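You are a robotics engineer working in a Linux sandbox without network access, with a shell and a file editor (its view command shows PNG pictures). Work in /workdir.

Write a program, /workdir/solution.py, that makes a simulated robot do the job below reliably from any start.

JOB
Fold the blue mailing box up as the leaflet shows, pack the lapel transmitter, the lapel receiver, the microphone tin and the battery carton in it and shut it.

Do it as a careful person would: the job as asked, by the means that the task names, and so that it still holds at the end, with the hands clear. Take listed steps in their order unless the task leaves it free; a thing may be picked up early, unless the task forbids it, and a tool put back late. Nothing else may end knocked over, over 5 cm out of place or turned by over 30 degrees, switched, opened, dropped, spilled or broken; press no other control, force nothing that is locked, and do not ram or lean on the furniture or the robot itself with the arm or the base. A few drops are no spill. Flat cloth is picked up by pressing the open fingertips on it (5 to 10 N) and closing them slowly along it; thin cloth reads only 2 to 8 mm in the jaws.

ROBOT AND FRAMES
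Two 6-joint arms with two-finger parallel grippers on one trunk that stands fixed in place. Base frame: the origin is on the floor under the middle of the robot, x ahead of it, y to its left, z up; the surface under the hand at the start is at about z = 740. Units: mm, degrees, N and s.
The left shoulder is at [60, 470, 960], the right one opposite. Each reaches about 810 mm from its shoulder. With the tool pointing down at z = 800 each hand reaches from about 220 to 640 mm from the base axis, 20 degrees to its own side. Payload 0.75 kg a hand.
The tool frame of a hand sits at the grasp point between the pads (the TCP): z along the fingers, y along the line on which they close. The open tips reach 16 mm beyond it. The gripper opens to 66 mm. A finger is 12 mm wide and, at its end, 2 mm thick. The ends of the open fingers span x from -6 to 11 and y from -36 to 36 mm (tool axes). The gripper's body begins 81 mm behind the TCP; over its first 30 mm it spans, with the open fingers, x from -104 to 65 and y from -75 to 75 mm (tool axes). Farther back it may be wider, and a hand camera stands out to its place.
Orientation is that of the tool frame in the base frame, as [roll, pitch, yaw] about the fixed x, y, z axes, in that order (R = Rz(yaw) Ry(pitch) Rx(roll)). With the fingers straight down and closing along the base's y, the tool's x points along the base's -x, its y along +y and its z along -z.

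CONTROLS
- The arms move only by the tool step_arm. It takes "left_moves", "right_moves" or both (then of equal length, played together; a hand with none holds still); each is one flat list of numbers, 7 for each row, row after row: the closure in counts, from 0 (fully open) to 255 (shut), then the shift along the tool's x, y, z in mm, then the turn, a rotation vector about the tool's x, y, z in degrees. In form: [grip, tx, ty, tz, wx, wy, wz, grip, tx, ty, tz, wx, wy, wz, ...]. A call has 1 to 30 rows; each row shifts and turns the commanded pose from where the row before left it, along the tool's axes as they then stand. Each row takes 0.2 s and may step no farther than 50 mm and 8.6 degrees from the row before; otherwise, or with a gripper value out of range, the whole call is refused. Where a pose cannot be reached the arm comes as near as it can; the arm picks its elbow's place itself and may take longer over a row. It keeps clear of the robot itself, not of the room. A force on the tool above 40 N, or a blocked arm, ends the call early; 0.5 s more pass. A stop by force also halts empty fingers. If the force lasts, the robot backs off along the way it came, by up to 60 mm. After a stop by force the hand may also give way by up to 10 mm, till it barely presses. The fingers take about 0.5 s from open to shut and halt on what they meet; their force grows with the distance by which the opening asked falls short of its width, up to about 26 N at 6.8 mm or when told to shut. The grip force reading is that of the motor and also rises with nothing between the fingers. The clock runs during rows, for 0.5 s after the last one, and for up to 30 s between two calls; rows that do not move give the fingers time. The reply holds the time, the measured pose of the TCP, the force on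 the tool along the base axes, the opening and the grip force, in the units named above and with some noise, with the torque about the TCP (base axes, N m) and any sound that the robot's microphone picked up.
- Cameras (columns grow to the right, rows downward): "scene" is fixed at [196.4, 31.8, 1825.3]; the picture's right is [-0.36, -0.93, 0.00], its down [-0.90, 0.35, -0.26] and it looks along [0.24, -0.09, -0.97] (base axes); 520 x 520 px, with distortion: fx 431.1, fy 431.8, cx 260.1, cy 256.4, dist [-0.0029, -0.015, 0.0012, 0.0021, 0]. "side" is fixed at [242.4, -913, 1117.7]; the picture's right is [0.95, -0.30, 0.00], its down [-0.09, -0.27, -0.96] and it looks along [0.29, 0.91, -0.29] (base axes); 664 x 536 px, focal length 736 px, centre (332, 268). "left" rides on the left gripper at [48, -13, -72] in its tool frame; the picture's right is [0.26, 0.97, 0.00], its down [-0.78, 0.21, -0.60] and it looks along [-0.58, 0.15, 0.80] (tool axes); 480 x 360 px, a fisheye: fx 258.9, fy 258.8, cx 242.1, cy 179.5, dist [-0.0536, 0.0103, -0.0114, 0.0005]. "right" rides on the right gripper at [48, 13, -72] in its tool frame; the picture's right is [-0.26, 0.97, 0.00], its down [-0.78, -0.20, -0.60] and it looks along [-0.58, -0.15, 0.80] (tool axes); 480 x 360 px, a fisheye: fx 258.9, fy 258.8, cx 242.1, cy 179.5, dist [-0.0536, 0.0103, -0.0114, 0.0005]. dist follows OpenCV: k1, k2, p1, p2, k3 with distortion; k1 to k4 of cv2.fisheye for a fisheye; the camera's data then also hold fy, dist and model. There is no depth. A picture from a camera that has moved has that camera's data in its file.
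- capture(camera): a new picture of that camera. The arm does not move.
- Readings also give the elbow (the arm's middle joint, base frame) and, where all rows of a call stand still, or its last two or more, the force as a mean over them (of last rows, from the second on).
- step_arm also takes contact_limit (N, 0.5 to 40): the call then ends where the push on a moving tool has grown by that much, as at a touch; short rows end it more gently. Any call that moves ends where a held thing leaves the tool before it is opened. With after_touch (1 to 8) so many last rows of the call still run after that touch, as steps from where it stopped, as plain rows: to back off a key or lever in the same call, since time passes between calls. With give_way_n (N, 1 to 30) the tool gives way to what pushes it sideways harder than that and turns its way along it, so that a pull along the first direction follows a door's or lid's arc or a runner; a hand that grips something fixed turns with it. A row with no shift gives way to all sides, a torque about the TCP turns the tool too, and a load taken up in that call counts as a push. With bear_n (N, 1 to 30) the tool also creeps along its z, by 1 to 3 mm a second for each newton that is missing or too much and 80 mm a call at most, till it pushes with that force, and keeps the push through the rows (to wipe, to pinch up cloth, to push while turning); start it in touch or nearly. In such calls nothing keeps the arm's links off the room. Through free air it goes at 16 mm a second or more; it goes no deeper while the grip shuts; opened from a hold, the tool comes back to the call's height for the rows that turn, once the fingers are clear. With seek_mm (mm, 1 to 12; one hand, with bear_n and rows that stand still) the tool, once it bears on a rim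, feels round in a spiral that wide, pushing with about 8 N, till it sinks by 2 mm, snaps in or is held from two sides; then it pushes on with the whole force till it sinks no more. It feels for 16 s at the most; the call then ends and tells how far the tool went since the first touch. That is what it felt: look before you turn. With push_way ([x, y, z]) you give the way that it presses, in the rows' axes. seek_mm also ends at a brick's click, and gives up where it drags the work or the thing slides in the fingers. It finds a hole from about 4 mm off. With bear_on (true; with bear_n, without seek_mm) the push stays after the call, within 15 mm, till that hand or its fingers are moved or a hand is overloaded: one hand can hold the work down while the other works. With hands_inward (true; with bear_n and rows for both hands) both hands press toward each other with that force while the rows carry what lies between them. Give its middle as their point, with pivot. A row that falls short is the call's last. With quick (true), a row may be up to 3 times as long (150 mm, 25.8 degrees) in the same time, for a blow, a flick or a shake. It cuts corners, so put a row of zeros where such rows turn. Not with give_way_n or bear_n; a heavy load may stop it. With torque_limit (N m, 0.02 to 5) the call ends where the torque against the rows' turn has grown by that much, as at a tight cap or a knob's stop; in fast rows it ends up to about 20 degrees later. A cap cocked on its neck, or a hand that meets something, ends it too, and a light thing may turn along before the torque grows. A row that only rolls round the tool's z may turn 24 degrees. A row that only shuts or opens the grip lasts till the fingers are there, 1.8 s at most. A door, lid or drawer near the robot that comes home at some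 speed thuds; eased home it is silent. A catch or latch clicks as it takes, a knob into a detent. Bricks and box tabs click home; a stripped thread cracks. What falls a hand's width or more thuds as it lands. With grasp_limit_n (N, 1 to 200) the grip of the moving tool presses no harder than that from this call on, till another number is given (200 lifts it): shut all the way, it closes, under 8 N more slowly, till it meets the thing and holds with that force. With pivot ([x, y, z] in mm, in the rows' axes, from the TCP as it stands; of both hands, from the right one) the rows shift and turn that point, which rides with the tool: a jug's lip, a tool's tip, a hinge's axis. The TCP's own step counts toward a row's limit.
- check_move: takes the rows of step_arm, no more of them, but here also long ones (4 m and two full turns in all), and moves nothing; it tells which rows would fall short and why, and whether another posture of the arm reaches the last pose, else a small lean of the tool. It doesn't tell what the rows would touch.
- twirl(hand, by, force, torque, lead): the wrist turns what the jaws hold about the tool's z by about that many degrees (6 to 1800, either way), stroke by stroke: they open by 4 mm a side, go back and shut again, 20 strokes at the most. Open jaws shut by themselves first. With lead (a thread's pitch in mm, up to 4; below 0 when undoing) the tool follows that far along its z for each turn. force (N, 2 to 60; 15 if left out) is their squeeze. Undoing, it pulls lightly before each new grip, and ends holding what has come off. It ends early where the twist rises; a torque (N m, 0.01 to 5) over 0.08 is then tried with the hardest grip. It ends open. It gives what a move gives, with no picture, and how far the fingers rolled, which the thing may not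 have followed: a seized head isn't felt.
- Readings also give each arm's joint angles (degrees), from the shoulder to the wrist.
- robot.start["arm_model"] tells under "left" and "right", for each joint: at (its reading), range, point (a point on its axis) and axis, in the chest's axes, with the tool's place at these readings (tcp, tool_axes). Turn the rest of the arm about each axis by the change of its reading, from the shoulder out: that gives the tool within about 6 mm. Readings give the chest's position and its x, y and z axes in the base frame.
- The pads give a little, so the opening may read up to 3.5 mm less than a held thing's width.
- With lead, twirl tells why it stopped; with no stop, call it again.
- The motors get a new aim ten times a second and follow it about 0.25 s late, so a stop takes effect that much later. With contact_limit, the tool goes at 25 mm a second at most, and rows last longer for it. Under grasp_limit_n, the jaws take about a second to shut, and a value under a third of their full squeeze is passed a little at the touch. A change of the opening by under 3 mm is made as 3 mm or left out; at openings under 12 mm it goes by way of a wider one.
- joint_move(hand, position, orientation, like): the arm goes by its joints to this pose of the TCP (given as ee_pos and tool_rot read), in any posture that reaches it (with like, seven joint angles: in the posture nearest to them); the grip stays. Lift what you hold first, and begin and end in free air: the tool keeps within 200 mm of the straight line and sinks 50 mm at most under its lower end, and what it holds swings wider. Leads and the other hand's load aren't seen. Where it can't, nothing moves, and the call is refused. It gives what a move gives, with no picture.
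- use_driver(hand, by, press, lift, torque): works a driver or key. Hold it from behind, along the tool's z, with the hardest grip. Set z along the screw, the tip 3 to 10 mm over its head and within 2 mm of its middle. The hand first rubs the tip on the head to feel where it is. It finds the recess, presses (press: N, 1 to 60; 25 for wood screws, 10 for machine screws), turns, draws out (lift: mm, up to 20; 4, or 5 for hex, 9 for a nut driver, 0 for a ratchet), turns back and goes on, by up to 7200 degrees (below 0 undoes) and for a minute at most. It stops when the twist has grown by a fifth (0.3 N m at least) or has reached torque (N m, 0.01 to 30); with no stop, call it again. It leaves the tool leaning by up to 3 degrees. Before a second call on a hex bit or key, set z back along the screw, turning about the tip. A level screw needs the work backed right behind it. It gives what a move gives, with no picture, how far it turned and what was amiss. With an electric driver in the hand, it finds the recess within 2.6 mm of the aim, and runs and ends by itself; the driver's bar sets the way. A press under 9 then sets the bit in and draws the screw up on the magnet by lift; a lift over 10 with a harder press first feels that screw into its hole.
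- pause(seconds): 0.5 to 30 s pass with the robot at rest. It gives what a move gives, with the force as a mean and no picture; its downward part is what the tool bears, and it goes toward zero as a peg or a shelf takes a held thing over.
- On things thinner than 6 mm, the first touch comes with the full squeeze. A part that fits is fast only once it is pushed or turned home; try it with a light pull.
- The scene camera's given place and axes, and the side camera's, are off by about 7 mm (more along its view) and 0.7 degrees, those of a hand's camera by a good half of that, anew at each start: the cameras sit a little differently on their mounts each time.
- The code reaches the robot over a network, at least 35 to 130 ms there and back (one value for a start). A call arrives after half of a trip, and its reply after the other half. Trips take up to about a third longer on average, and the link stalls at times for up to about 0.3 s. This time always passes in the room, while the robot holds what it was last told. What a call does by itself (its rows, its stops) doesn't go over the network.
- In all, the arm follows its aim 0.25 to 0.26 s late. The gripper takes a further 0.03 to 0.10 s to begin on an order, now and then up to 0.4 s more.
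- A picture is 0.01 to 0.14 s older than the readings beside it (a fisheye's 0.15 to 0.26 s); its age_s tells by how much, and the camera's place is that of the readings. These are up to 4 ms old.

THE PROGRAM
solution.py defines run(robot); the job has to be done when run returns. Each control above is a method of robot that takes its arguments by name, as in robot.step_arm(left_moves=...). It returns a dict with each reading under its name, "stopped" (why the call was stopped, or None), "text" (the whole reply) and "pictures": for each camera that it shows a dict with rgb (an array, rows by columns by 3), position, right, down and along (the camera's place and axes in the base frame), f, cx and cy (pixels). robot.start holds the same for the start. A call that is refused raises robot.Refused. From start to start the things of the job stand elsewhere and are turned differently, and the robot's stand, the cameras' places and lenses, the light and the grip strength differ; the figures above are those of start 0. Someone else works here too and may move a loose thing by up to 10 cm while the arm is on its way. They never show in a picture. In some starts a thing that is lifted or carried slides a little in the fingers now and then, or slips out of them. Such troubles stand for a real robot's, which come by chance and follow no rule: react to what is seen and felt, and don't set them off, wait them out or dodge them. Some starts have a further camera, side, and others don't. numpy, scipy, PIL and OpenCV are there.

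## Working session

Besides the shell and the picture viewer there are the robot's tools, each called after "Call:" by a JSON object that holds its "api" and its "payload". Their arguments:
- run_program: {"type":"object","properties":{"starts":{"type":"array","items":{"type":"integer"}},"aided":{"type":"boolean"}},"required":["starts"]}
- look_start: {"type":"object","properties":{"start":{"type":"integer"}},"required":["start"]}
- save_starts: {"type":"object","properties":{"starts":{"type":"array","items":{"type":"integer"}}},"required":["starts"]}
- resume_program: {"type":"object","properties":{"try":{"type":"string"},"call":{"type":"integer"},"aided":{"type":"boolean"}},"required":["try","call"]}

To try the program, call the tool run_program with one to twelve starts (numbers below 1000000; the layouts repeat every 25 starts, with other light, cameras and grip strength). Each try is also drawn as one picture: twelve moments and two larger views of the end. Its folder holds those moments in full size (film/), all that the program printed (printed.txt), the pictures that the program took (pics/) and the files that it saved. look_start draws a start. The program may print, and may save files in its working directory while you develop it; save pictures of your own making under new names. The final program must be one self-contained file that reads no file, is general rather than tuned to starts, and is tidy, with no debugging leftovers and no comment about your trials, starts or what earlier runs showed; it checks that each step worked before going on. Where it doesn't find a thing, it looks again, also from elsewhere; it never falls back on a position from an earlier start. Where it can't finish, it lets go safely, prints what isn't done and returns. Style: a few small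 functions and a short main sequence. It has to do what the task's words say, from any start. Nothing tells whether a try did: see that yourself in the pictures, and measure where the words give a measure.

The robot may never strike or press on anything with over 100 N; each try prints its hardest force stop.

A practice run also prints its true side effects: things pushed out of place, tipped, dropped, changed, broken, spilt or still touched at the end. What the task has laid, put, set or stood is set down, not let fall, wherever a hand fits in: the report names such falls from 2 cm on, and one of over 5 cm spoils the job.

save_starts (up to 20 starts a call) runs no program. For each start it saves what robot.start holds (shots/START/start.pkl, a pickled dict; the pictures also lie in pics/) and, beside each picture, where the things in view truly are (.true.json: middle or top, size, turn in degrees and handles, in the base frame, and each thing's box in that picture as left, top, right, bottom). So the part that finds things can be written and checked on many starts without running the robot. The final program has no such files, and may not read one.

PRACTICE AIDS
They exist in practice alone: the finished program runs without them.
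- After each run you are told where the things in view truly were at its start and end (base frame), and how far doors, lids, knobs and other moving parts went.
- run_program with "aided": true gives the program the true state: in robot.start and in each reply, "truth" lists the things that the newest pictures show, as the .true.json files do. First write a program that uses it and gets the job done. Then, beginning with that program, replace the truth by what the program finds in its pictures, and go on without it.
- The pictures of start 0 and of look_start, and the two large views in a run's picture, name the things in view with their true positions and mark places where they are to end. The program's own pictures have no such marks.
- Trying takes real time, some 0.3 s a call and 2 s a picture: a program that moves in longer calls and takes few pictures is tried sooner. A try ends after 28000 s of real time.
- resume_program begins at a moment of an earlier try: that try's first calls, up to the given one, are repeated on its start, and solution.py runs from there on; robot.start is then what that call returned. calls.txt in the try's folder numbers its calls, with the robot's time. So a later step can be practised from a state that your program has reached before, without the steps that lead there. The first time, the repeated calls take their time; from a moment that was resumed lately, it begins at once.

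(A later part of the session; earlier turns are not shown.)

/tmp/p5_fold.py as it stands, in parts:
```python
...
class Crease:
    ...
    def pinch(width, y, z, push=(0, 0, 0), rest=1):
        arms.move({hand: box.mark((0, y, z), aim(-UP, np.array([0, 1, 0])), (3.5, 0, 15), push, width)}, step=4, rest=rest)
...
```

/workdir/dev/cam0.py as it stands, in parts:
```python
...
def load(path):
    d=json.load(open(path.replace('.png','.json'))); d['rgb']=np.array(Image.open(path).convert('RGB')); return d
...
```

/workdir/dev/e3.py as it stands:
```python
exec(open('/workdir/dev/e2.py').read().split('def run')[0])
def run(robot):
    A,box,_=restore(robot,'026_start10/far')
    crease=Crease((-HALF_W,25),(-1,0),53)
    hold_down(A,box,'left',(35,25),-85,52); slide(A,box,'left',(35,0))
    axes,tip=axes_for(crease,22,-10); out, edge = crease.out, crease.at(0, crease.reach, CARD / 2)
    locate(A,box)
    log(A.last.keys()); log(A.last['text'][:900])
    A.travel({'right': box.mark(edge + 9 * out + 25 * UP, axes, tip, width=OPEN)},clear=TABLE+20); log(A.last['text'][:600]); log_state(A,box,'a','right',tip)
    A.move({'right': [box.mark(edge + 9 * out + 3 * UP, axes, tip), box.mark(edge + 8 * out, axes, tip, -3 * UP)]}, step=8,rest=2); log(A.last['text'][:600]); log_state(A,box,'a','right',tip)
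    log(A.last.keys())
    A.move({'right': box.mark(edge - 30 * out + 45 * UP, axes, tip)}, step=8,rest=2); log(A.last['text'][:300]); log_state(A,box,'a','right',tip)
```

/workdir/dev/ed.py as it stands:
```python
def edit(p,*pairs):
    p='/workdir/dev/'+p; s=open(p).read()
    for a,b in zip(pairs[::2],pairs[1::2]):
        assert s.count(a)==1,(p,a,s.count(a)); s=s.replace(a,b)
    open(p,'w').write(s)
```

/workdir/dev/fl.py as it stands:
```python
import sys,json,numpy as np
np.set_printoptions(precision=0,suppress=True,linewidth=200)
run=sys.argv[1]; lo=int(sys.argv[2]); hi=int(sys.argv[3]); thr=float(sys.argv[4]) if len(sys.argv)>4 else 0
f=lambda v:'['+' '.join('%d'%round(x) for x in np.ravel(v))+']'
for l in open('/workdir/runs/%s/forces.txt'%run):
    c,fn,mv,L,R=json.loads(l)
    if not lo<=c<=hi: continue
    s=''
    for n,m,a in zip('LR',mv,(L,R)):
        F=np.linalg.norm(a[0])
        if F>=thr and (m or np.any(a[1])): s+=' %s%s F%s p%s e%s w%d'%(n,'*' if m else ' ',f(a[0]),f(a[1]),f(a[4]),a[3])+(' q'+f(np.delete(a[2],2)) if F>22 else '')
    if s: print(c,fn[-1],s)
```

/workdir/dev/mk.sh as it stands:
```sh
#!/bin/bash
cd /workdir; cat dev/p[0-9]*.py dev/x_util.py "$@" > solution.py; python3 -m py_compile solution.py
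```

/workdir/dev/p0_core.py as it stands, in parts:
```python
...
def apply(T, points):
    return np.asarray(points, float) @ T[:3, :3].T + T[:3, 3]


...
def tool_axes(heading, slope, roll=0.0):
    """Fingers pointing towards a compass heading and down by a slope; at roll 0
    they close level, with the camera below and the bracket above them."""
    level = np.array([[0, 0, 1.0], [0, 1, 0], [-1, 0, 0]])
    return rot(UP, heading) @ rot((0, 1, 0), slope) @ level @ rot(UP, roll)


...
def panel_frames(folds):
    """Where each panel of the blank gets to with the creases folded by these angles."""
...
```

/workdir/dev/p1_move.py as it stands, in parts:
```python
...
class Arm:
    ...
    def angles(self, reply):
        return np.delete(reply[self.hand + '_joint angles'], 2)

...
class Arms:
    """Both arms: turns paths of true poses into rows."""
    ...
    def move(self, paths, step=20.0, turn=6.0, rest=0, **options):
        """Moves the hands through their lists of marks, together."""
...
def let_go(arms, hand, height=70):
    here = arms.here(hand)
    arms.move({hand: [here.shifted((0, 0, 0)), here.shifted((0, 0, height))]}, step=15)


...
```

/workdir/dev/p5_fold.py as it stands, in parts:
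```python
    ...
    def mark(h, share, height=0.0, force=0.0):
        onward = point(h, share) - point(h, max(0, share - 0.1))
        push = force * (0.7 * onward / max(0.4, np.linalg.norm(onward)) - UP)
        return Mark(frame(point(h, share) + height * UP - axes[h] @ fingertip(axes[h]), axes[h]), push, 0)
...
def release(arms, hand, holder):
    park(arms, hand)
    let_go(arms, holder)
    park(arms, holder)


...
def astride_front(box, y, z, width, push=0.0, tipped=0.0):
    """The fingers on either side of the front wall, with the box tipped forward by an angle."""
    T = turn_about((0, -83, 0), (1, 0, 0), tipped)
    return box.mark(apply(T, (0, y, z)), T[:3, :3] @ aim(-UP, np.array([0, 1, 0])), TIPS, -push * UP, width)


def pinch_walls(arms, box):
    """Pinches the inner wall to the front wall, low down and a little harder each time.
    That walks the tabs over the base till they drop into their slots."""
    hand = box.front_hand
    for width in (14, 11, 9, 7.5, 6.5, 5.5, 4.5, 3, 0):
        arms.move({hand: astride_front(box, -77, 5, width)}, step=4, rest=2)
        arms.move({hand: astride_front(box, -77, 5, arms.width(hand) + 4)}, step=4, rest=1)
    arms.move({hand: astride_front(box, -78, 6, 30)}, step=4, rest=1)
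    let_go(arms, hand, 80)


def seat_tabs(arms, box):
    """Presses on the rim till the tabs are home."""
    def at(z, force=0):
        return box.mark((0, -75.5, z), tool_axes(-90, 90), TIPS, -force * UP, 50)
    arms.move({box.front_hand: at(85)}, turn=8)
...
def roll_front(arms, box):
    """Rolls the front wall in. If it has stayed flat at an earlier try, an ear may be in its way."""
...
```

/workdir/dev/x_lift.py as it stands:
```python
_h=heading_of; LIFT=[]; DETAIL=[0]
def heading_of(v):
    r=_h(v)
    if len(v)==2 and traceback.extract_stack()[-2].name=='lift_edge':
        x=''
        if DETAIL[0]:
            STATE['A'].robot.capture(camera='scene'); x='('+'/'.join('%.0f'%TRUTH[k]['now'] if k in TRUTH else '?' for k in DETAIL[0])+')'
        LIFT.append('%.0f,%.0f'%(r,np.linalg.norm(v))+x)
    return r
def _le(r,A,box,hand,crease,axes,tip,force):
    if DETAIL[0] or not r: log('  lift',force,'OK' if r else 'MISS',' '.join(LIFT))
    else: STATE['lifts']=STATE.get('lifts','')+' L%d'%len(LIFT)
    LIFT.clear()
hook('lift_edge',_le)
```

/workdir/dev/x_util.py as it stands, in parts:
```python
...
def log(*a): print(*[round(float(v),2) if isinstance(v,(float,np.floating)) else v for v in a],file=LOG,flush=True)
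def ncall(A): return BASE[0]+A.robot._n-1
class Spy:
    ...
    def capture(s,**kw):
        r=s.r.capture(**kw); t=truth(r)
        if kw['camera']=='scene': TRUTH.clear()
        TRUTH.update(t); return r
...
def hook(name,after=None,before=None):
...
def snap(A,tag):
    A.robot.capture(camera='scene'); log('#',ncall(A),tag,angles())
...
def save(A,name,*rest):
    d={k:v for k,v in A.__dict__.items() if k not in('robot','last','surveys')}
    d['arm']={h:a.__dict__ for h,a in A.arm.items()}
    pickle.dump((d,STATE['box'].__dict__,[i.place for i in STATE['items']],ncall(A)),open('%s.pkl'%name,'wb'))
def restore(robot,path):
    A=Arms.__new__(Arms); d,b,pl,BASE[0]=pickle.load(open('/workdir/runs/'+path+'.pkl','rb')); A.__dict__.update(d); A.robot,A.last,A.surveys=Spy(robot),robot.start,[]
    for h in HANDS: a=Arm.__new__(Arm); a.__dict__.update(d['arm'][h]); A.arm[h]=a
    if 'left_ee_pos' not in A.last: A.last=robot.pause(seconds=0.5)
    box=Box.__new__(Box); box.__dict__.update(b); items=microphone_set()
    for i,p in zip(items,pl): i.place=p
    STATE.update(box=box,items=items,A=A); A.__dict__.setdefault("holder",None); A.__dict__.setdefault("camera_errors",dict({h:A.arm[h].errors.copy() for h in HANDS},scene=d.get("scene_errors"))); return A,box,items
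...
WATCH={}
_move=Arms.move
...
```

```bash
cd /workdir; cat > dev/e2.py <<'E'
VERBOSE[0]=1
Arms.move=_wmove
for f in ('raise_front','roll_front','pinch_walls','seat_tabs','let_go'): WATCH[f]=['scene']
def run(robot):
    A,box,items=restore(robot,'092_start12/c218')
    try: roll_front(A,box)
    except Trouble as e: log('T',e)
E
dev/mk.sh dev/x_lift.py dev/e2.py
```

```text
(no output)
```

Call:
{"api": "resume_program", "payload": {"try": "092_start12", "call": 218, "aided": true}}

```text
start 12: the program ran to its end; ended at 612 s after 86 calls; force stops 0; side effects: none; picture: runs/093_start12/film.png
truly, at the start (base frame, mm): blue mailing box middle [438.0, -47.0, 741.0], turned -15.0 degrees; lapel transmitter middle [385.0, -338.0, 750.0], turned -3.0 degrees; blue mailing box inside top [438.0, -45.0, 743.0], turned -15.0 degrees; lapel receiver middle [473.0, -421.0, 750.0], turned -102.0 degrees; microphone tin middle [313.0, 323.0, 749.0], turned -106.0 degrees; battery carton middle [470.0, 432.0, 748.0], turned -41.0 degrees; blue mailing box left back ear middle [342.0, 90.0, 741.0], turned to 0.0 degrees (shut 90.0, open 0.0); blue mailing box left lid wing middle [379.0, 191.0, 741.0], turned to 0.0 degrees (shut 90.0, open 0.0); blue mailing box left side middle [314.0, -14.0, 741.0], turned to 0.0 degrees (shut 90.0, open 0.0); blue mailing box back wall middle [466.0, 58.0, 741.0], turned to -0.0 degrees (shut 90.0, open 0.0); blue mailing box inner wall middle [395.0, -209.0, 741.0], turned to -0.0 degrees (shut 90.0, open 0.0); blue mailing box wall top middle [402.0, -180.0, 741.0], turned to -0.0 degrees (shut 90.0, open 0.0); blue mailing box front wall middle [410.0, -152.0, 741.0], turned to -0.0 degrees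 (shut 90.0, open 0.0); blue mailing box lid middle [492.0, 157.0, 741.0], turned to 0.0 degrees (shut 90.0, open 0.0); blue mailing box left front ear middle [286.0, -118.0, 741.0], turned to -0.0 degrees (shut 90.0, open 0.0); blue mailing box right front ear middle [534.0, -184.0, 741.0], turned to -0.0 degrees (shut 90.0, open 0.0)
truly, at the end (base frame, mm): blue mailing box middle [423.0, -75.0, 741.0], turned -1.0 degrees; lapel transmitter middle [348.0, -442.0, 750.0], turned -53.0 degrees; blue mailing box inside top [423.0, -73.0, 743.0], turned -1.0 degrees; lapel receiver middle [473.0, -421.0, 750.0], turned -102.0 degrees; microphone tin middle [365.0, 437.0, 749.0], turned -114.0 degrees; battery carton middle [470.0, 432.0, 748.0], turned -41.0 degrees; blue mailing box lid flap middle [429.0, 235.0, 742.0], turned to 0.2 degrees (shut 90.0, open 0.0); blue mailing box left front ear middle [350.0, -152.0, 768.0], turned to 89.6 degrees (shut 90.0, open 0.0); blue mailing box left lid wing middle [310.0, 142.0, 742.0], turned to 0.3 degrees (shut 90.0, open 0.0); blue mailing box wall top middle [422.0, -153.0, 795.0], turned to 89.7 degrees (shut 90.0, open 0.0); blue mailing box front wall middle [422.0, -157.0, 768.0], turned to 89.5 degrees (shut 90.0, open 0.0); blue mailing box inner wall middle [422.0, -149.0, 768.0], turned to 89.5 degrees (shut 90.0, open 0.0); blue mailing box lid middle [427.0, 136.0, 742.0], turned to -0.1 degrees (shut 90.0, open 0.0); blue mailing box right front ear middle [494.0, -155.0, 768.0], turned to 89.6 degrees (shut 90.0, open 0.0); blue mailing box left side middle [322.0, -73.0, 768.0], turned to 90.2 degrees (shut 90.0, open 0.0)
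truly, parts that move: blue mailing box left back ear turns from 90 (shut) to 0 (open) degrees: 0 at the start, -63.6 to 150.2 on the way, 85.3 at the end; blue mailing box left lid wing turns from 90 (shut) to 0 (open) degrees: 0 at the start, 0 to 0.3 on the way, 0.3 at the end; blue mailing box left side turns from 90 (shut) to 0 (open) degrees: 0 at the start, 0 to 156.3 on the way, 90.2 at the end; blue mailing box back wall turns from 90 (shut) to 0 (open) degrees: -0 at the start, -0.6 to 0.9 on the way, 0.1 at the end; blue mailing box inner wall turns from 90 (shut) to 0 (open) degrees: -0 at the start, -0 to 110.1 on the way, 89.5 at the end; blue mailing box wall top turns from 90 (shut) to 0 (open) degrees: -0 at the start, -0 to 96.7 on the way, 89.7 at the end; blue mailing box front wall turns from 90 (shut) to 0 (open) degrees: -0 at the start, -0 to 90.5 on the way, 89.5 at the end; blue mailing box lid turns from 90 (shut) to 0 (open) degrees: 0 at the start, -0.1 to 0.1 on the way, -0.1 at the end
```

```bash
cd /workdir; sed -e 's/LBear=[0-9]* //; s/RBear=[0-9]* //' runs/093_start12/log.txt | cut -c1-170; python3 dev/fl.py 093_start12 286 300 | sed 's/L  F.*R\*/R/' | cut -c1-150
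```

```text
  fit scene [419.5 -23.7   0.1] err [-7.5  2.3  0.4]  | 
  drag [419.5 -23.7   0.1] -> [410. -80.   0.]
  fit scene [413.1 -71.8  -1.2] err [-6.9  2.2  0.7]  | 
  fit scene [413.2 -71.6  -1.2] err [-6.8  2.4  0.7]  | 
  fit scene [416.6 -71.7  -0.2] err [-6.4  1.3  0.5]  | 
# 238 raise_front w [0.0] [423.0, -73.0] -1.0 Fw=32 LFear=88 Lside=90 RFear=82 Rside=86
# 240 raise_front w [48.8] [423.0, -73.0] -1.0 Fw=82 inw=5 LFear=89 Lside=90 RFear=88 Rside=85 wtop=5
!! call 241 {'stopped in row 30 (right hand)': 'the held thing left the tool; the commanded pose is now the measured one'} stopped in row 30 (right hand): the held thing 
# 243 raise_front w [23.4] [423.0, -73.0] -1.0 Fw=89 inw=64 LFear=90 Lside=90 RFear=90 Rside=90 wtop=96
# 245 roll_front w [36.7] [423.0, -73.0] -1.0 Fw=88 inw=54 LFear=90 Lside=90 RFear=90 Rside=90 wtop=94
# 247 roll_front w [36.3] [423.0, -73.0] -1.0 Fw=88 inw=55 LFear=90 Lside=90 RFear=90 Rside=90 wtop=94
# 249 roll_front w [23.0] [423.0, -73.0] -1.0 Fw=89 inw=78 LFear=90 Lside=90 RFear=90 Rside=90 wtop=87
# 251 pinch_walls w [15.6] [424.0, -73.0] -1.0 Fw=89 inw=100 LFear=90 Lside=90 RFear=90 Rside=90 wtop=73
# 253 pinch_walls w [19.9] [424.0, -73.0] -1.0 Fw=89 inw=100 LFear=90 Lside=90 RFear=90 Rside=90 wtop=73
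# 255 pinch_walls w [12.9] [423.0, -74.0] -1.0 Fw=90 inw=106 LFear=90 Lside=90 RFear=90 Rside=90 wtop=70
# 257 pinch_walls w [16.8] [423.0, -74.0] -1.0 Fw=90 inw=106 LFear=90 Lside=90 RFear=90 Rside=90 wtop=70
# 259 pinch_walls w [10.1] [423.0, -74.0] -1.0 Fw=90 inw=109 LFear=90 Lside=90 RFear=90 Rside=90 wtop=70
# 261 pinch_walls w [14.4] [423.0, -74.0] -1.0 Fw=90 inw=109 LFear=90 Lside=90 RFear=90 Rside=90 wtop=70
# 263 pinch_walls w [8.6] [423.0, -74.0] -1.0 Fw=90 inw=110 LFear=90 Lside=90 RFear=90 Rside=90 wtop=70
# 265 pinch_walls w [12.9] [423.0, -74.0] -1.0 Fw=90 inw=109 LFear=90 Lside=90 RFear=90 Rside=90 wtop=70
# 267 pinch_walls w [8.6] [423.0, -74.0] -1.0 Fw=90 inw=110 LFear=90 Lside=90 RFear=90 Rside=90 wtop=70
# 269 pinch_walls w [12.9] [423.0, -74.0] -1.0 Fw=90 inw=109 LFear=90 Lside=90 RFear=90 Rside=90 wtop=70
# 271 pinch_walls w [8.2] [423.0, -74.0] -1.0 Fw=90 inw=110 LFear=90 Lside=90 RFear=90 Rside=90 wtop=71
# 273 pinch_walls w [12.5] [423.0, -74.0] -1.0 Fw=90 inw=105 LFear=90 Lside=90 RFear=90 Rside=90 wtop=74
# 275 pinch_walls w [8.2] [423.0, -74.0] -1.0 Fw=90 inw=105 LFear=90 Lside=90 RFear=90 Rside=90 wtop=75
# 277 pinch_walls w [12.5] [423.0, -74.0] -1.0 Fw=90 inw=103 LFear=90 Lside=90 RFear=90 Rside=90 wtop=76
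# 279 pinch_walls w [8.2] [423.0, -74.0] -1.0 Fw=90 inw=104 LFear=90 Lside=90 RFear=90 Rside=90 wtop=77
# 281 pinch_walls w [12.5] [423.0, -74.0] -1.0 Fw=90 inw=102 LFear=90 Lside=90 RFear=90 Rside=90 wtop=77
# 283 pinch_walls w [8.2] [423.0, -75.0] -1.0 Fw=90 inw=103 LFear=90 Lside=90 RFear=90 Rside=90 wtop=77
# 285 pinch_walls w [12.1] [423.0, -75.0] -1.0 Fw=90 inw=102 LFear=90 Lside=90 RFear=90 Rside=90 wtop=77
# 287 pinch_walls w [30.0] [423.0, -75.0] -1.0 Fw=90 inw=102 LFear=90 Lside=90 RFear=90 Rside=90 wtop=77
# 289 let_go w [30.0] [423.0, -75.0] -1.0 Fw=90 inw=102 LFear=90 Lside=90 RFear=90 Rside=90 wtop=77
# 291 seat_tabs w [50.3] [423.0, -75.0] -1.0 Fw=90 inw=102 LFear=90 Lside=90 RFear=90 Rside=90 wtop=77
!! call 292 {'heard': 'click, click'} None
# 293 seat_tabs w [49.9] [423.0, -75.0] -1.0 Fw=90 inw=90 LFear=90 Lside=90 RFear=90 Rside=90 wtop=90
# 295 seat_tabs w [50.3] [423.0, -75.0] -1.0 Fw=90 inw=90 LFear=90 Lside=90 RFear=90 Rside=90 wtop=90
# 300 let_go w [0.0] [423.0, -75.0] -1.0 Fw=90 inw=90 LFear=90 Lside=90 RFear=90 Rside=90 wtop=90
  fit scene [414.  -73.1  -0.9] err [-9.   1.9  0.2]  | 
286 pinch_walls  R F[5 5 -3] p[0 0 0] e[-1 -1 -1] w30
288 let_go  R F[-2 0 -5] p[0 0 0] e[0 -1 -3] w30
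290 seat_tabs  R F[9 8 -2] p[0 0 0] e[0 -2 -3] w50
292 seat_tabs  R F[-2 -1 35] p[0 0 -23] e[0 -2 -1] w49 q[43 36 85 -6 58 132]
294 seat_tabs  R F[0 0 -5] p[0 0 0] e[-1 -2 -4] w50
296 park  R F[7 3 2] p[0 0 0] e[-2 1 -2] w50
298 park  R F[2 2 0] p[0 0 0] e[-2 0 -2] w50
299 let_go  L* F[1 -1 -5] p[0 0 0] e[0 2 -5] w0
```

```bash
cd /workdir; cat > dev/e2.py <<'E'
VERBOSE[0]=0
TILT=-4
def pinch_walls(arms, box):
    save(arms,'pinch'); hand = box.front_hand; out=[]
    def st():
        arms.robot.capture(camera='scene'); t=TRUTH
        out.append('%.1f:%.0f/%.0f/%.0f%s'%(arms.width(hand),t['front wall']['now'],t['wall top']['now'],t['inner wall']['now'],'t%s'%t['box']['tilt'] if t['box'].get('tilt') else ''))
    for width in (14, 11, 9, 7.5, 6.5, 5.5, 4.5, 3, 0):
        arms.move({hand: astride_front(box, -77, 5, width,tipped=TILT)}, step=4, rest=2); st()
        arms.move({hand: astride_front(box, -77, 5, arms.width(hand) + 4,tipped=TILT)}, step=4, rest=1)
    arms.move({hand: astride_front(box, -78, 6, 30)}, step=4, rest=1); st()
    log(ncall(arms),'tilt',TILT,*out)
    let_go(arms, hand, 80)
def run(robot):
    A,box,items=restore(robot,'092_start12/c218')
    try: roll_front(A,box)
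    except Trouble as e: log('T',e)
    log(angles())
E
dev/mk.sh dev/x_lift.py dev/e2.py
```

```text
(no output)
```

Call:
{"api": "resume_program", "payload": {"try": "092_start12", "call": 218, "aided": true}}

```text
start 12: the program ran to its end; ended at 613 s after 67 calls; force stops 0; side effects: none; picture: runs/094_start12/film.png
truly, at the start (base frame, mm): blue mailing box middle [438.0, -47.0, 741.0], turned -15.0 degrees; lapel transmitter middle [385.0, -338.0, 750.0], turned -3.0 degrees; blue mailing box inside top [438.0, -45.0, 743.0], turned -15.0 degrees; lapel receiver middle [473.0, -421.0, 750.0], turned -102.0 degrees; microphone tin middle [313.0, 323.0, 749.0], turned -106.0 degrees; battery carton middle [470.0, 432.0, 748.0], turned -41.0 degrees; blue mailing box left back ear middle [342.0, 90.0, 741.0], turned to 0.0 degrees (shut 90.0, open 0.0); blue mailing box left lid wing middle [379.0, 191.0, 741.0], turned to 0.0 degrees (shut 90.0, open 0.0); blue mailing box left side middle [314.0, -14.0, 741.0], turned to 0.0 degrees (shut 90.0, open 0.0); blue mailing box back wall middle [466.0, 58.0, 741.0], turned to -0.0 degrees (shut 90.0, open 0.0); blue mailing box inner wall middle [395.0, -209.0, 741.0], turned to -0.0 degrees (shut 90.0, open 0.0); blue mailing box wall top middle [402.0, -180.0, 741.0], turned to -0.0 degrees (shut 90.0, open 0.0); blue mailing box front wall middle [410.0, -152.0, 741.0], turned to -0.0 degrees (shut 90.0, open 0.0); blue mailing box lid middle [492.0, 157.0, 741.0], turned to 0.0 degrees (shut 90.0, open 0.0); blue mailing box left front ear middle [286.0, -118.0, 741.0], turned to -0.0 degrees (shut 90.0, open 0.0); blue mailing box right front ear middle [534.0, -184.0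, 741.0], turned to -0.0 degrees (shut 90.0, open 0.0)
truly, at the end (base frame, mm): blue mailing box middle [425.0, -75.0, 741.0], turned -1.0 degrees; lapel transmitter middle [348.0, -442.0, 750.0], turned -53.0 degrees; blue mailing box inside top [425.0, -73.0, 743.0], turned -1.0 degrees; lapel receiver middle [473.0, -421.0, 750.0], turned -102.0 degrees; microphone tin middle [365.0, 437.0, 749.0], turned -114.0 degrees; battery carton middle [470.0, 432.0, 748.0], turned -41.0 degrees; blue mailing box lid flap middle [430.0, 235.0, 742.0], turned to 0.2 degrees (shut 90.0, open 0.0); blue mailing box left front ear middle [351.0, -152.0, 768.0], turned to 89.6 degrees (shut 90.0, open 0.0); blue mailing box left lid wing middle [311.0, 142.0, 742.0], turned to 0.2 degrees (shut 90.0, open 0.0); blue mailing box wall top middle [424.0, -153.0, 795.0], turned to 89.1 degrees (shut 90.0, open 0.0); blue mailing box front wall middle [423.0, -156.0, 768.0], turned to 89.5 degrees (shut 90.0, open 0.0); blue mailing box inner wall middle [424.0, -149.0, 769.0], turned to 90.2 degrees (shut 90.0, open 0.0); blue mailing box lid middle [429.0, 137.0, 742.0], turned to -0.1 degrees (shut 90.0, open 0.0); blue mailing box right front ear middle [496.0, -154.0, 768.0], turned to 89.6 degrees (shut 90.0, open 0.0); blue mailing box left side middle [323.0, -73.0, 768.0], turned to 90.0 degrees (shut 90.0, open 0.0)
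truly, parts that move: blue mailing box left back ear turns from 90 (shut) to 0 (open) degrees: 0 at the start, 0 to 85.4 on the way, 85.3 at the end; blue mailing box left lid wing turns from 90 (shut) to 0 (open) degrees: 0 at the start, 0 to 0.2 on the way, 0.2 at the end; blue mailing box left side turns from 90 (shut) to 0 (open) degrees: 0 at the start, 0 to 91.3 on the way, 90 at the end; blue mailing box back wall turns from 90 (shut) to 0 (open) degrees: -0 at the start, -0.4 to 0.9 on the way, 0.1 at the end; blue mailing box inner wall turns from 90 (shut) to 0 (open) degrees: -0 at the start, -0 to 106.5 on the way, 90.2 at the end; blue mailing box wall top turns from 90 (shut) to 0 (open) degrees: -0 at the start, -0 to 96.9 on the way, 89.1 at the end; blue mailing box front wall turns from 90 (shut) to 0 (open) degrees: -0 at the start, -0 to 90.5 on the way, 89.5 at the end; blue mailing box lid turns from 90 (shut) to 0 (open) degrees: 0 at the start, -0.1 to 0.1 on the way, -0.1 at the end
```

```bash
cd /workdir; r=$(ls -d runs/* | tail -1); cat $r/log.txt | cut -c1-330; python3 -c "
import pickle;print(pickle.load(open('$r/pinch.pkl','rb'))[3])"
```

```text
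!! call 239 {'stopped in row 30 (right hand)': 'the held thing left the tool; the commanded pose is now the measured one'} stopped in row 30 (right hand): the held thing left the tool; the commanded pose
!! call 250 {'stopped in row 3 (right hand)': 'the held thing left the tool; the commanded pose is now the measured one'} stopped in row 3 (right hand): the held thing left the tool; the commanded pose 
!! call 257 {'heard': 'click, click'} None
273 tilt -4 16.4:89/74/98 12.5:90/70/106 9.8:90/77/103 9.4:90/79/102 8.6:90/80/101 8.6:90/80/100 8.6:90/81/100 8.6:90/81/99 8.6:90/81/99 30.4:90/81/98
[425.0, -75.0] -1.0 Fw=90 inw=90 LFear=90 Lside=90 RFear=90 wtop=89
243
```

```bash
cd /workdir; python3 - <<'E'
s=open('dev/e2.py').read()
s=s[:s.index('def run')]+'''def run(robot):
    A,box,items=restore(robot,'094_start12/pinch')
    pinch_walls(A,box); snap(A,'let go'); seat_tabs(A,box); snap(A,'seat')
    release(A, box.front_hand, box.lid_hand); snap(A,'end'); save(A,'end')
'''
open('dev/e2.py','w').write(s.replace('TILT=-4','TILT=3'))
E
dev/mk.sh dev/x_lift.py dev/e2.py
```

```text
(no output)
```

Call:
{"api": "resume_program", "payload": {"try": "094_start12", "call": 243, "aided": true}}

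```text
start 12: the program ran to its end; ended at 613 s after 44 calls; force stops 0; side effects: none; picture: runs/095_start12/film.png
truly, at the start (base frame, mm): blue mailing box middle [438.0, -47.0, 741.0], turned -15.0 degrees; lapel transmitter middle [385.0, -338.0, 750.0], turned -3.0 degrees; blue mailing box inside top [438.0, -45.0, 743.0], turned -15.0 degrees; lapel receiver middle [473.0, -421.0, 750.0], turned -102.0 degrees; microphone tin middle [313.0, 323.0, 749.0], turned -106.0 degrees; battery carton middle [470.0, 432.0, 748.0], turned -41.0 degrees; blue mailing box left back ear middle [342.0, 90.0, 741.0], turned to 0.0 degrees (shut 90.0, open 0.0); blue mailing box left lid wing middle [379.0, 191.0, 741.0], turned to 0.0 degrees (shut 90.0, open 0.0); blue mailing box left side middle [314.0, -14.0, 741.0], turned to 0.0 degrees (shut 90.0, open 0.0); blue mailing box back wall middle [466.0, 58.0, 741.0], turned to -0.0 degrees (shut 90.0, open 0.0); blue mailing box inner wall middle [395.0, -209.0, 741.0], turned to -0.0 degrees (shut 90.0, open 0.0); blue mailing box wall top middle [402.0, -180.0, 741.0], turned to -0.0 degrees (shut 90.0, open 0.0); blue mailing box front wall middle [410.0, -152.0, 741.0], turned to -0.0 degrees (shut 90.0, open 0.0); blue mailing box lid middle [492.0, 157.0, 741.0], turned to 0.0 degrees (shut 90.0, open 0.0); blue mailing box left front ear middle [286.0, -118.0, 741.0], turned to -0.0 degrees (shut 90.0, open 0.0); blue mailing box right front ear middle [534.0, -184.0, 741.0], turned to -0.0 degrees (shut 90.0, open 0.0)
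truly, at the end (base frame, mm): blue mailing box middle [424.0, -75.0, 741.0], turned -1.0 degrees; lapel transmitter middle [348.0, -442.0, 750.0], turned -53.0 degrees; blue mailing box inside top [424.0, -73.0, 743.0], turned -1.0 degrees; lapel receiver middle [473.0, -421.0, 750.0], turned -102.0 degrees; microphone tin middle [365.0, 437.0, 749.0], turned -114.0 degrees; battery carton middle [470.0, 432.0, 748.0], turned -41.0 degrees; blue mailing box lid flap middle [430.0, 235.0, 742.0], turned to 0.2 degrees (shut 90.0, open 0.0); blue mailing box left front ear middle [351.0, -152.0, 768.0], turned to 89.6 degrees (shut 90.0, open 0.0); blue mailing box left lid wing middle [311.0, 142.0, 742.0], turned to 0.2 degrees (shut 90.0, open 0.0); blue mailing box wall top middle [423.0, -153.0, 795.0], turned to 89.8 degrees (shut 90.0, open 0.0); blue mailing box front wall middle [423.0, -157.0, 768.0], turned to 89.5 degrees (shut 90.0, open 0.0); blue mailing box inner wall middle [423.0, -150.0, 768.0], turned to 89.4 degrees (shut 90.0, open 0.0); blue mailing box lid middle [428.0, 136.0, 742.0], turned to -0.1 degrees (shut 90.0, open 0.0); blue mailing box right front ear middle [495.0, -155.0, 768.0], turned to 89.6 degrees (shut 90.0, open 0.0); blue mailing box left side middle [323.0, -73.0, 768.0], turned to 90.2 degrees (shut 90.0, open 0.0)
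truly, parts that move: blue mailing box left back ear turns from 90 (shut) to 0 (open) degrees: 0 at the start, 0 to 85.4 on the way, 85.3 at the end; blue mailing box left lid wing turns from 90 (shut) to 0 (open) degrees: 0 at the start, 0 to 0.2 on the way, 0.2 at the end; blue mailing box left side turns from 90 (shut) to 0 (open) degrees: 0 at the start, 0 to 91.3 on the way, 90.2 at the end; blue mailing box back wall turns from 90 (shut) to 0 (open) degrees: -0 at the start, -0.4 to 0.9 on the way, 0.1 at the end; blue mailing box inner wall turns from 90 (shut) to 0 (open) degrees: -0 at the start, -0 to 100.6 on the way, 89.4 at the end; blue mailing box wall top turns from 90 (shut) to 0 (open) degrees: -0 at the start, -0 to 96.9 on the way, 89.8 at the end; blue mailing box front wall turns from 90 (shut) to 0 (open) degrees: -0 at the start, -0 to 90.5 on the way, 89.5 at the end; blue mailing box lid turns from 90 (shut) to 0 (open) degrees: 0 at the start, -0.1 to 0.1 on the way, -0.1 at the end
```

```bash
cd /workdir; r=$(ls -d runs/* | tail -1); cat $r/log.txt | cut -c1-330; sed -i 's/^TILT=3/TILT=-9/' dev/e2.py; dev/mk.sh dev/x_lift.py dev/e2.py
```

```text
!! call 244 {'stopped in row 4 (right hand)': 'the held thing left the tool; the commanded pose is now the measured one'} stopped in row 4 (right hand): the held thing left the tool; the commanded pose 
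!! call 251 {'heard': 'click, click'} None
273 tilt 3 13.7:90/79/100 10.9:90/80/99 9.8:90/81/99 9.4:90/82/99 8.6:90/82/98 8.6:90/82/98 8.6:90/83/98 8.6:90/83/97 8.6:90/84/97 30.4:90/83/96
# 275 let go [424.0, -75.0] -1.0 Fw=90 inw=96 LBear=85 LFear=90 Lside=90 RBear=87 RFear=90 Rside=90 wtop=83
# 279 seat [424.0, -75.0] -1.0 Fw=90 inw=89 LBear=85 LFear=90 Lside=90 RBear=87 RFear=90 Rside=90 wtop=90
# 287 end [424.0, -75.0] -1.0 Fw=90 inw=89 LFear=90 Lside=90 RFear=90 wtop=90
```

Call:
{"api": "resume_program", "payload": {"try": "094_start12", "call": 243, "aided": true}}

```text
start 12: the program ran to its end; ended at 611 s after 43 calls; force stops 0; side effects: none; picture: runs/096_start12/film.png
truly, at the start (base frame, mm): blue mailing box middle [438.0, -47.0, 741.0], turned -15.0 degrees; lapel transmitter middle [385.0, -338.0, 750.0], turned -3.0 degrees; blue mailing box inside top [438.0, -45.0, 743.0], turned -15.0 degrees; lapel receiver middle [473.0, -421.0, 750.0], turned -102.0 degrees; microphone tin middle [313.0, 323.0, 749.0], turned -106.0 degrees; battery carton middle [470.0, 432.0, 748.0], turned -41.0 degrees; blue mailing box left back ear middle [342.0, 90.0, 741.0], turned to 0.0 degrees (shut 90.0, open 0.0); blue mailing box left lid wing middle [379.0, 191.0, 741.0], turned to 0.0 degrees (shut 90.0, open 0.0); blue mailing box left side middle [314.0, -14.0, 741.0], turned to 0.0 degrees (shut 90.0, open 0.0); blue mailing box back wall middle [466.0, 58.0, 741.0], turned to -0.0 degrees (shut 90.0, open 0.0); blue mailing box inner wall middle [395.0, -209.0, 741.0], turned to -0.0 degrees (shut 90.0, open 0.0); blue mailing box wall top middle [402.0, -180.0, 741.0], turned to -0.0 degrees (shut 90.0, open 0.0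); blue mailing box front wall middle [410.0, -152.0, 741.0], turned to -0.0 degrees (shut 90.0, open 0.0); blue mailing box lid middle [492.0, 157.0, 741.0], turned to 0.0 degrees (shut 90.0, open 0.0); blue mailing box left front ear middle [286.0, -118.0, 741.0], turned to -0.0 degrees (shut 90.0, open 0.0); blue mailing box right front ear middle [534.0, -184.0, 741.0], turned to -0.0 degrees (shut 90.0, open 0.0)
truly, at the end (base frame, mm): blue mailing box middle [426.0, -74.0, 741.0], turned -1.0 degrees; lapel transmitter middle [348.0, -442.0, 750.0], turned -53.0 degrees; blue mailing box inside top [426.0, -73.0, 743.0], turned -1.0 degrees; lapel receiver middle [473.0, -421.0, 750.0], turned -102.0 degrees; microphone tin middle [365.0, 437.0, 749.0], turned -114.0 degrees; battery carton middle [470.0, 432.0, 748.0], turned -41.0 degrees; blue mailing box lid flap middle [430.0, 235.0, 742.0], turned to 0.2 degrees (shut 90.0, open 0.0); blue mailing box wall top middle [424.0, -188.0, 787.0], turned to 54.5 degrees (shut 90.0, open 0.0); blue mailing box left front ear middle [353.0, -153.0, 768.0], turned to 87.7 degrees (shut 90.0, open 0.0); blue mailing box inner wall middle [425.0, -161.0, 793.0], turned to 65.9 degrees (shut 90.0, open 0.0); blue mailing box left lid wing middle [311.0, 142.0, 742.0], turned to 0.2 degrees (shut 90.0, open 0.0); blue mailing box front wall middle [425.0, -172.0, 763.0], turned to 52.0 degrees (shut 90.0, open 0.0); blue mailing box lid middle [429.0, 137.0, 742.0], turned to -0.1 degrees (shut 90.0, open 0.0); blue mailing box left side middle [324.0, -73.0, 768.0], turned to 90.3 degrees (shut 90.0, open 0.0)
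truly, parts that move: blue mailing box left back ear turns from 90 (shut) to 0 (open) degrees: 0 at the start, 0 to 85.3 on the way, 85.3 at the end; blue mailing box left lid wing turns from 90 (shut) to 0 (open) degrees: 0 at the start, 0 to 0.2 on the way, 0.2 at the end; blue mailing box left side turns from 90 (shut) to 0 (open) degrees: 0 at the start, 0 to 90.3 on the way, 90.3 at the end; blue mailing box back wall turns from 90 (shut) to 0 (open) degrees: -0 at the start, -0 to 0.3 on the way, 0.1 at the end; blue mailing box inner wall turns from 90 (shut) to 0 (open) degrees: -0 at the start, -0 to 111.3 on the way, 65.9 at the end; blue mailing box wall top turns from 90 (shut) to 0 (open) degrees: -0 at the start, -0 to 87.2 on the way, 54.5 at the end; blue mailing box front wall turns from 90 (shut) to 0 (open) degrees: -0 at the start, -0 to 90.5 on the way, 52 at the end; blue mailing box lid turns from 90 (shut) to 0 (open) degrees: 0 at the start, -0.3 to 0 on the way, -0.1 at the end
```

```bash
cd /workdir; r=$(ls -d runs/* | tail -1); cat $r/log.txt | cut -c1-330
```

```text
272 tilt -9 17.2:90/71/101 12.9:90/69/109 10.9:90/70/110 10.5:90/69/111 10.5:90/69/111 10.5:90/69/111 10.5:90/69/111 10.1:90/69/111 10.1:90/69/111 30.4:89/69/96
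# 274 let go [425.0, -74.0] -1.0 Fw=52 inw=65 LBear=85 Lside=90 RBear=87 Rside=90 wtop=54
# 278 seat [426.0, -74.0] -1.0 Fw=52 inw=66 LBear=85 Lside=90 RBear=87 Rside=90 wtop=54
# 286 end [426.0, -74.0] -1.0 Fw=52 inw=66 Lside=90 wtop=54
```

```bash
cd /workdir; cat > dev/x_tab.py <<'E'
def tab(arms,hand):
    arms.robot.capture(camera='scene'); t=TRUTH
    try: f,r,i=(t[k]['now'] for k in ('front wall','wall top','inner wall'))
    except KeyError: return '?'
    p=apply(panel_frames({'front':f,'rim':r,'inner':i})['inner'],(0,-195.5,1.3))
    return 'w%.1f/%.0fN:F%.0f,y%.1f,z%.1f'%(arms.width(hand),arms.last[hand+'_grip_force'],f,p[1],p[2])
E
cat > dev/e2.py <<'E'
VERBOSE[0]=0
def run(robot):
    A,box,items=restore(robot,'094_start12/pinch'); hand=box.front_hand
    def sweep(tilt,forces):
        out=[tab(A,hand)]
        for force in forces:
            A.move({hand: astride_front(box, -77, 5, 0,tipped=tilt)}, step=4, rest=8, grasp_limit_n=force); out.append(tab(A,hand))
        A.move({hand: astride_front(box, -77, 5, A.width(hand)+4,tipped=tilt)}, step=4, rest=1,grasp_limit_n=200); out.append(tab(A,hand))
        A.move({hand: astride_front(box, -77, 5, 28,tipped=tilt)}, step=4, rest=2); out.append(tab(A,hand))
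        log('tilt',tilt,*out)
    sweep(-9,(3,5,7,12,26))
    sweep(0,(3,5,7,12,26))
E
dev/mk.sh dev/x_lift.py dev/x_tab.py dev/e2.py
```

```text
(no output)
```

Call:
{"api": "resume_program", "payload": {"try": "094_start12", "call": 243, "aided": true}}

```text
start 12: the program ran to its end; ended at 593 s after 30 calls; force stops 0; side effects: lapel box is still touched; picture: runs/097_start12/film.png
truly, at the start (base frame, mm): blue mailing box middle [438.0, -47.0, 741.0], turned -15.0 degrees; lapel transmitter middle [385.0, -338.0, 750.0], turned -3.0 degrees; blue mailing box inside top [438.0, -45.0, 743.0], turned -15.0 degrees; lapel receiver middle [473.0, -421.0, 750.0], turned -102.0 degrees; microphone tin middle [313.0, 323.0, 749.0], turned -106.0 degrees; battery carton middle [470.0, 432.0, 748.0], turned -41.0 degrees; blue mailing box left back ear middle [342.0, 90.0, 741.0], turned to 0.0 degrees (shut 90.0, open 0.0); blue mailing box left lid wing middle [379.0, 191.0, 741.0], turned to 0.0 degrees (shut 90.0, open 0.0); blue mailing box left side middle [314.0, -14.0, 741.0], turned to 0.0 degrees (shut 90.0, open 0.0); blue mailing box back wall middle [466.0, 58.0, 741.0], turned to -0.0 degrees (shut 90.0, open 0.0); blue mailing box inner wall middle [395.0, -209.0, 741.0], turned to -0.0 degrees (shut 90.0, open 0.0); blue mailing box wall top middle [402.0, -180.0, 741.0], turned to -0.0 degrees (shut 90.0, open 0.0); blue mailing box front wall middle [410.0, -152.0, 741.0], turned to -0.0 degrees (shut 90.0, open 0.0); blue mailing box lid middle [492.0, 157.0, 741.0], turned to 0.0 degrees (shut 90.0, open 0.0); blue mailing box left front ear middle [286.0, -118.0, 741.0], turned to -0.0 degrees (shut 90.0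, open 0.0); blue mailing box right front ear middle [534.0, -184.0, 741.0], turned to -0.0 degrees (shut 90.0, open 0.0)
truly, at the end (base frame, mm): blue mailing box middle [425.0, -75.0, 741.0], turned -1.0 degrees; lapel transmitter middle [348.0, -442.0, 750.0], turned -53.0 degrees; blue mailing box inside top [425.0, -73.0, 743.0], turned -1.0 degrees; lapel receiver middle [473.0, -421.0, 750.0], turned -102.0 degrees; microphone tin middle [365.0, 437.0, 749.0], turned -114.0 degrees; battery carton middle [470.0, 432.0, 748.0], turned -41.0 degrees; blue mailing box front wall middle [424.0, -156.0, 768.0], turned to 89.7 degrees (shut 90.0, open 0.0); blue mailing box inner wall middle [424.0, -149.0, 770.0], turned to 103.7 degrees (shut 90.0, open 0.0); blue mailing box wall top middle [424.0, -153.0, 795.0], turned to 75.3 degrees (shut 90.0, open 0.0); blue mailing box back wall middle [426.0, 34.0, 742.0], turned to 0.2 degrees (shut 90.0, open 0.0); blue mailing box right back ear middle [498.0, 4.0, 768.0], turned to 87.3 degrees (shut 90.0, open 0.0); blue mailing box left back ear middle [354.0, 7.0, 768.0], turned to 85.3 degrees (shut 90.0, open 0.0); blue mailing box right side middle [526.0, -76.0, 768.0], turned to 90.4 degrees (shut 90.0, open 0.0); blue mailing box left side middle [323.0, -73.0, 768.0], turned to 90.2 degrees (shut 90.0, open 0.0); blue mailing box lid middle [428.0, 137.0, 742.0], turned to -0.2 degrees (shut 90.0, open 0.0); blue mailing box right lid wing middle [546.0, 138.0, 742.0], turned to 0.3 degrees (shut 90.0, open 0.0)
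truly, parts that move: blue mailing box left back ear turns from 90 (shut) to 0 (open) degrees: 0 at the start, 0 to 85.3 on the way, 85.3 at the end; blue mailing box left lid wing turns from 90 (shut) to 0 (open) degrees: 0 at the start, 0 to 0 on the way, 0 at the end; blue mailing box left side turns from 90 (shut) to 0 (open) degrees: 0 at the start, 0 to 90.2 on the way, 90.2 at the end; blue mailing box back wall turns from 90 (shut) to 0 (open) degrees: -0 at the start, -0 to 0.2 on the way, 0.2 at the end; blue mailing box inner wall turns from 90 (shut) to 0 (open) degrees: -0 at the start, -0 to 109.9 on the way, 103.7 at the end; blue mailing box wall top turns from 90 (shut) to 0 (open) degrees: -0 at the start, -0 to 87.2 on the way, 75.3 at the end; blue mailing box front wall turns from 90 (shut) to 0 (open) degrees: -0 at the start, -0 to 90.5 on the way, 89.7 at the end; blue mailing box lid turns from 90 (shut) to 0 (open) degrees: 0 at the start, -0.2 to 0 on the way, -0.2 at the end
```

```bash
cd /workdir; r=$(ls -d runs/* | tail -1); cat $r/log.txt | cut -c1-330
```

```text
tilt -9 w23.0/14N:F89,y-60.0,z3.4 w25.4/5N:F89,y-60.3,z3.4 w25.4/5N:F89,y-60.3,z3.4 w25.4/5N:F89,y-60.3,z3.4 w23.4/10N:F90,y-61.3,z3.3 w10.5/22N:F90,y-75.1,z2.8 w15.2/1N:F90,y-73.6,z2.9 w28.1/0N:F89,y-65.5,z3.6
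tilt 0 w28.1/0N:F89,y-65.5,z3.6 w17.2/2N:F89,y-66.4,z3.2 w16.4/4N:F89,y-67.4,z3.2 w16.0/5N:F89,y-67.8,z3.2 w8.6/12N:F90,y-75.2,z2.7 w8.2/33N:F90,y-75.2,z2.7 w12.1/0N:F90,y-73.9,z2.4 w28.1/0N:F90,y-74.0,z2.3
```

```bash
cd /workdir; cat > /tmp/e.py <<'E'
import sys; sys.path.insert(0,'/workdir/dev')
from ed import edit
edit('p5_fold.py',
'''    """Pinches the inner wall to the front wall, low down and a little harder each time.
    That walks the tabs over the base till they drop into their slots."""
    hand = box.front_hand
    for width in (14, 11, 9, 7.5, 6.5, 5.5, 4.5, 3, 0):
        arms.move({hand: astride_front(box, -77, 5, width)}, step=4, rest=2)
        arms.move({hand: astride_front(box, -77, 5, arms.width(hand) + 4)}, step=4, rest=1)
    arms.move({hand: astride_front(box, -78, 6, 30)}, step=4, rest=1)
    let_go(arms, hand, 80)
''','''    """Pinches the inner wall to the front wall, low down and a little harder each time. That walks the tabs
    over the base till they drop into their slots. If they haven't, the wall springs off and feels thick."""
    hand = box.front_hand

    def pinch(width, rest, force=200):
        arms.move({hand: astride_front(box, -77, 5, width)}, step=4, rest=rest, grasp_limit_n=force)
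        return arms.width(hand)
    for shift in (0, 0.3, 0.15, -0.15, -0.3):
        for width in (14, 12, *np.arange(11, 6, -0.6), 3):
            if arms.clicks < 2:
                pinch(pinch(width + shift, 2) + 4, 1)
        pinch(28, 4)
        thickness = pinch(0, 8, force=3)
        pinch(28, 1)
        if thickness < 13:
            break
    let_go(arms, hand, 80)
''',
'box.mark((0, -75.5, z), tool_axes(-90, 90)','box.mark((0, -74, z), tool_axes(-90, 90)')
E
python3 /tmp/e.py; cat > dev/e2.py <<'E'
VERBOSE[0]=0
OUT=[]
def _pm(s,paths,*a,**k):
    _move(s,paths,*a,**k)
    if traceback.extract_stack()[-2].name=='pinch': OUT.append(tab(s,STATE['box'].front_hand).replace('F90,','').replace('y-',''))
Arms.move=_pm
hook('pinch_walls',lambda r,A,box:(log(*OUT),OUT.clear()),lambda A,box:save(A,'pinch'))
def run(robot):
    A,box,items=restore(robot,START)
    try: 
        if 'pinch' in START: pinch_walls(A,box); seat_tabs(A,box); release(A, box.front_hand, box.lid_hand)
        else: roll_front(A,box)
    except Trouble as e: log('T',e)
    snap(A,'end')
E
echo "START='094_start12/pinch'" > dev/e3.py; dev/mk.sh dev/x_lift.py dev/x_tab.py dev/e2.py dev/e3.py
```

```text
(no output)
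```

Call:
{"api": "resume_program", "payload": {"try": "094_start12", "call": 243, "aided": true}}

```text
start 12: the program ran to its end; ended at 626 s after 66 calls; force stops 0; side effects: none; picture: runs/098_start12/film.png
truly, at the start (base frame, mm): blue mailing box middle [438.0, -47.0, 741.0], turned -15.0 degrees; lapel transmitter middle [385.0, -338.0, 750.0], turned -3.0 degrees; blue mailing box inside top [438.0, -45.0, 743.0], turned -15.0 degrees; lapel receiver middle [473.0, -421.0, 750.0], turned -102.0 degrees; microphone tin middle [313.0, 323.0, 749.0], turned -106.0 degrees; battery carton middle [470.0, 432.0, 748.0], turned -41.0 degrees; blue mailing box left back ear middle [342.0, 90.0, 741.0], turned to 0.0 degrees (shut 90.0, open 0.0); blue mailing box left lid wing middle [379.0, 191.0, 741.0], turned to 0.0 degrees (shut 90.0, open 0.0); blue mailing box left side middle [314.0, -14.0, 741.0], turned to 0.0 degrees (shut 90.0, open 0.0); blue mailing box back wall middle [466.0, 58.0, 741.0], turned to -0.0 degrees (shut 90.0, open 0.0); blue mailing box inner wall middle [395.0, -209.0, 741.0], turned to -0.0 degrees (shut 90.0, open 0.0); blue mailing box wall top middle [402.0, -180.0, 741.0], turned to -0.0 degrees (shut 90.0, open 0.0); blue mailing box front wall middle [410.0, -152.0, 741.0], turned to -0.0 degrees (shut 90.0, open 0.0); blue mailing box lid middle [492.0, 157.0, 741.0], turned to 0.0 degrees (shut 90.0, open 0.0); blue mailing box left front ear middle [286.0, -118.0, 741.0], turned to -0.0 degrees (shut 90.0, open 0.0); blue mailing box right front ear middle [534.0, -184.0, 741.0], turned to -0.0 degrees (shut 90.0, open 0.0)
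truly, at the end (base frame, mm): blue mailing box middle [424.0, -76.0, 741.0], turned -1.0 degrees; lapel transmitter middle [348.0, -442.0, 750.0], turned -53.0 degrees; blue mailing box inside top [424.0, -74.0, 743.0], turned -1.0 degrees; lapel receiver middle [473.0, -421.0, 750.0], turned -102.0 degrees; microphone tin middle [365.0, 437.0, 749.0], turned -114.0 degrees; battery carton middle [470.0, 432.0, 748.0], turned -41.0 degrees; blue mailing box lid flap middle [431.0, 234.0, 742.0], turned to 0.2 degrees (shut 90.0, open 0.0); blue mailing box left lid wing middle [311.0, 142.0, 742.0], turned to 0.2 degrees (shut 90.0, open 0.0); blue mailing box wall top middle [422.0, -154.0, 796.0], turned to 69.7 degrees (shut 90.0, open 0.0); blue mailing box front wall middle [422.0, -157.0, 768.0], turned to 89.8 degrees (shut 90.0, open 0.0); blue mailing box inner wall middle [422.0, -150.0, 771.0], turned to 108.2 degrees (shut 90.0, open 0.0); blue mailing box lid middle [429.0, 136.0, 742.0], turned to -0.2 degrees (shut 90.0, open 0.0); blue mailing box left side middle [322.0, -73.0, 768.0], turned to 90.2 degrees (shut 90.0, open 0.0)
truly, parts that move: blue mailing box left back ear turns from 90 (shut) to 0 (open) degrees: 0 at the start, 0 to 85.3 on the way, 85.3 at the end; blue mailing box left lid wing turns from 90 (shut) to 0 (open) degrees: 0 at the start, 0 to 0.2 on the way, 0.2 at the end; blue mailing box left side turns from 90 (shut) to 0 (open) degrees: 0 at the start, 0 to 90.2 on the way, 90.2 at the end; blue mailing box back wall turns from 90 (shut) to 0 (open) degrees: -0 at the start, -0 to 0.3 on the way, 0.1 at the end; blue mailing box inner wall turns from 90 (shut) to 0 (open) degrees: -0 at the start, -0 to 109.9 on the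 way, 108.2 at the end; blue mailing box wall top turns from 90 (shut) to 0 (open) degrees: -0 at the start, -0 to 87.2 on the way, 69.7 at the end; blue mailing box front wall turns from 90 (shut) to 0 (open) degrees: -0 at the start, -0 to 90 on the way, 89.8 at the end; blue mailing box lid turns from 90 (shut) to 0 (open) degrees: 0 at the start, -0.3 to 0 on the way, -0.2 at the end
```

```bash
cd /workdir; r=$(ls -d runs/* | tail -1); cat $r/log.txt | cut -c1-1500; echo "START='092_start16/c241'" > dev/e3.py; dev/mk.sh dev/x_lift.py dev/x_tab.py dev/e2.py dev/e3.py
```

```text
w15.6/8N:F89,67.9,z3.2 w19.9/1N:F89,67.9,z3.2 w14.0/8N:F89,69.5,z3.1 w17.9/1N:F89,69.5,z3.1 w12.9/8N:70.6,z3.1 w17.2/1N:70.8,z3.1 w12.1/6N:71.9,z3.0 w16.0/0N:71.9,z3.0 w11.3/6N:72.3,z3.0 w15.6/1N:72.3,z3.0 w10.9/5N:73.0,z2.9 w14.8/0N:73.0,z2.9 w10.1/8N:73.7,z2.9 w14.0/0N:73.7,z2.9 w9.0/4N:75.2,z2.7 w13.3/0N:73.6,z2.9 w8.6/13N:75.2,z2.7 w12.5/0N:73.7,z2.9 w8.6/16N:75.2,z2.8 w12.5/0N:73.8,z2.9 w8.6/15N:75.2,z2.8 w12.5/0N:73.7,z2.9 w8.2/25N:75.2,z2.8 w12.5/0N:73.8,z2.9 w28.5/0N:73.6,z2.9 w10.1/3N:73.6,z2.9 w28.5/0N:73.7,z2.9
# 309 end [424.0, -76.0] -1.0 Fw=90 inw=108 Lside=90 wtop=70
```

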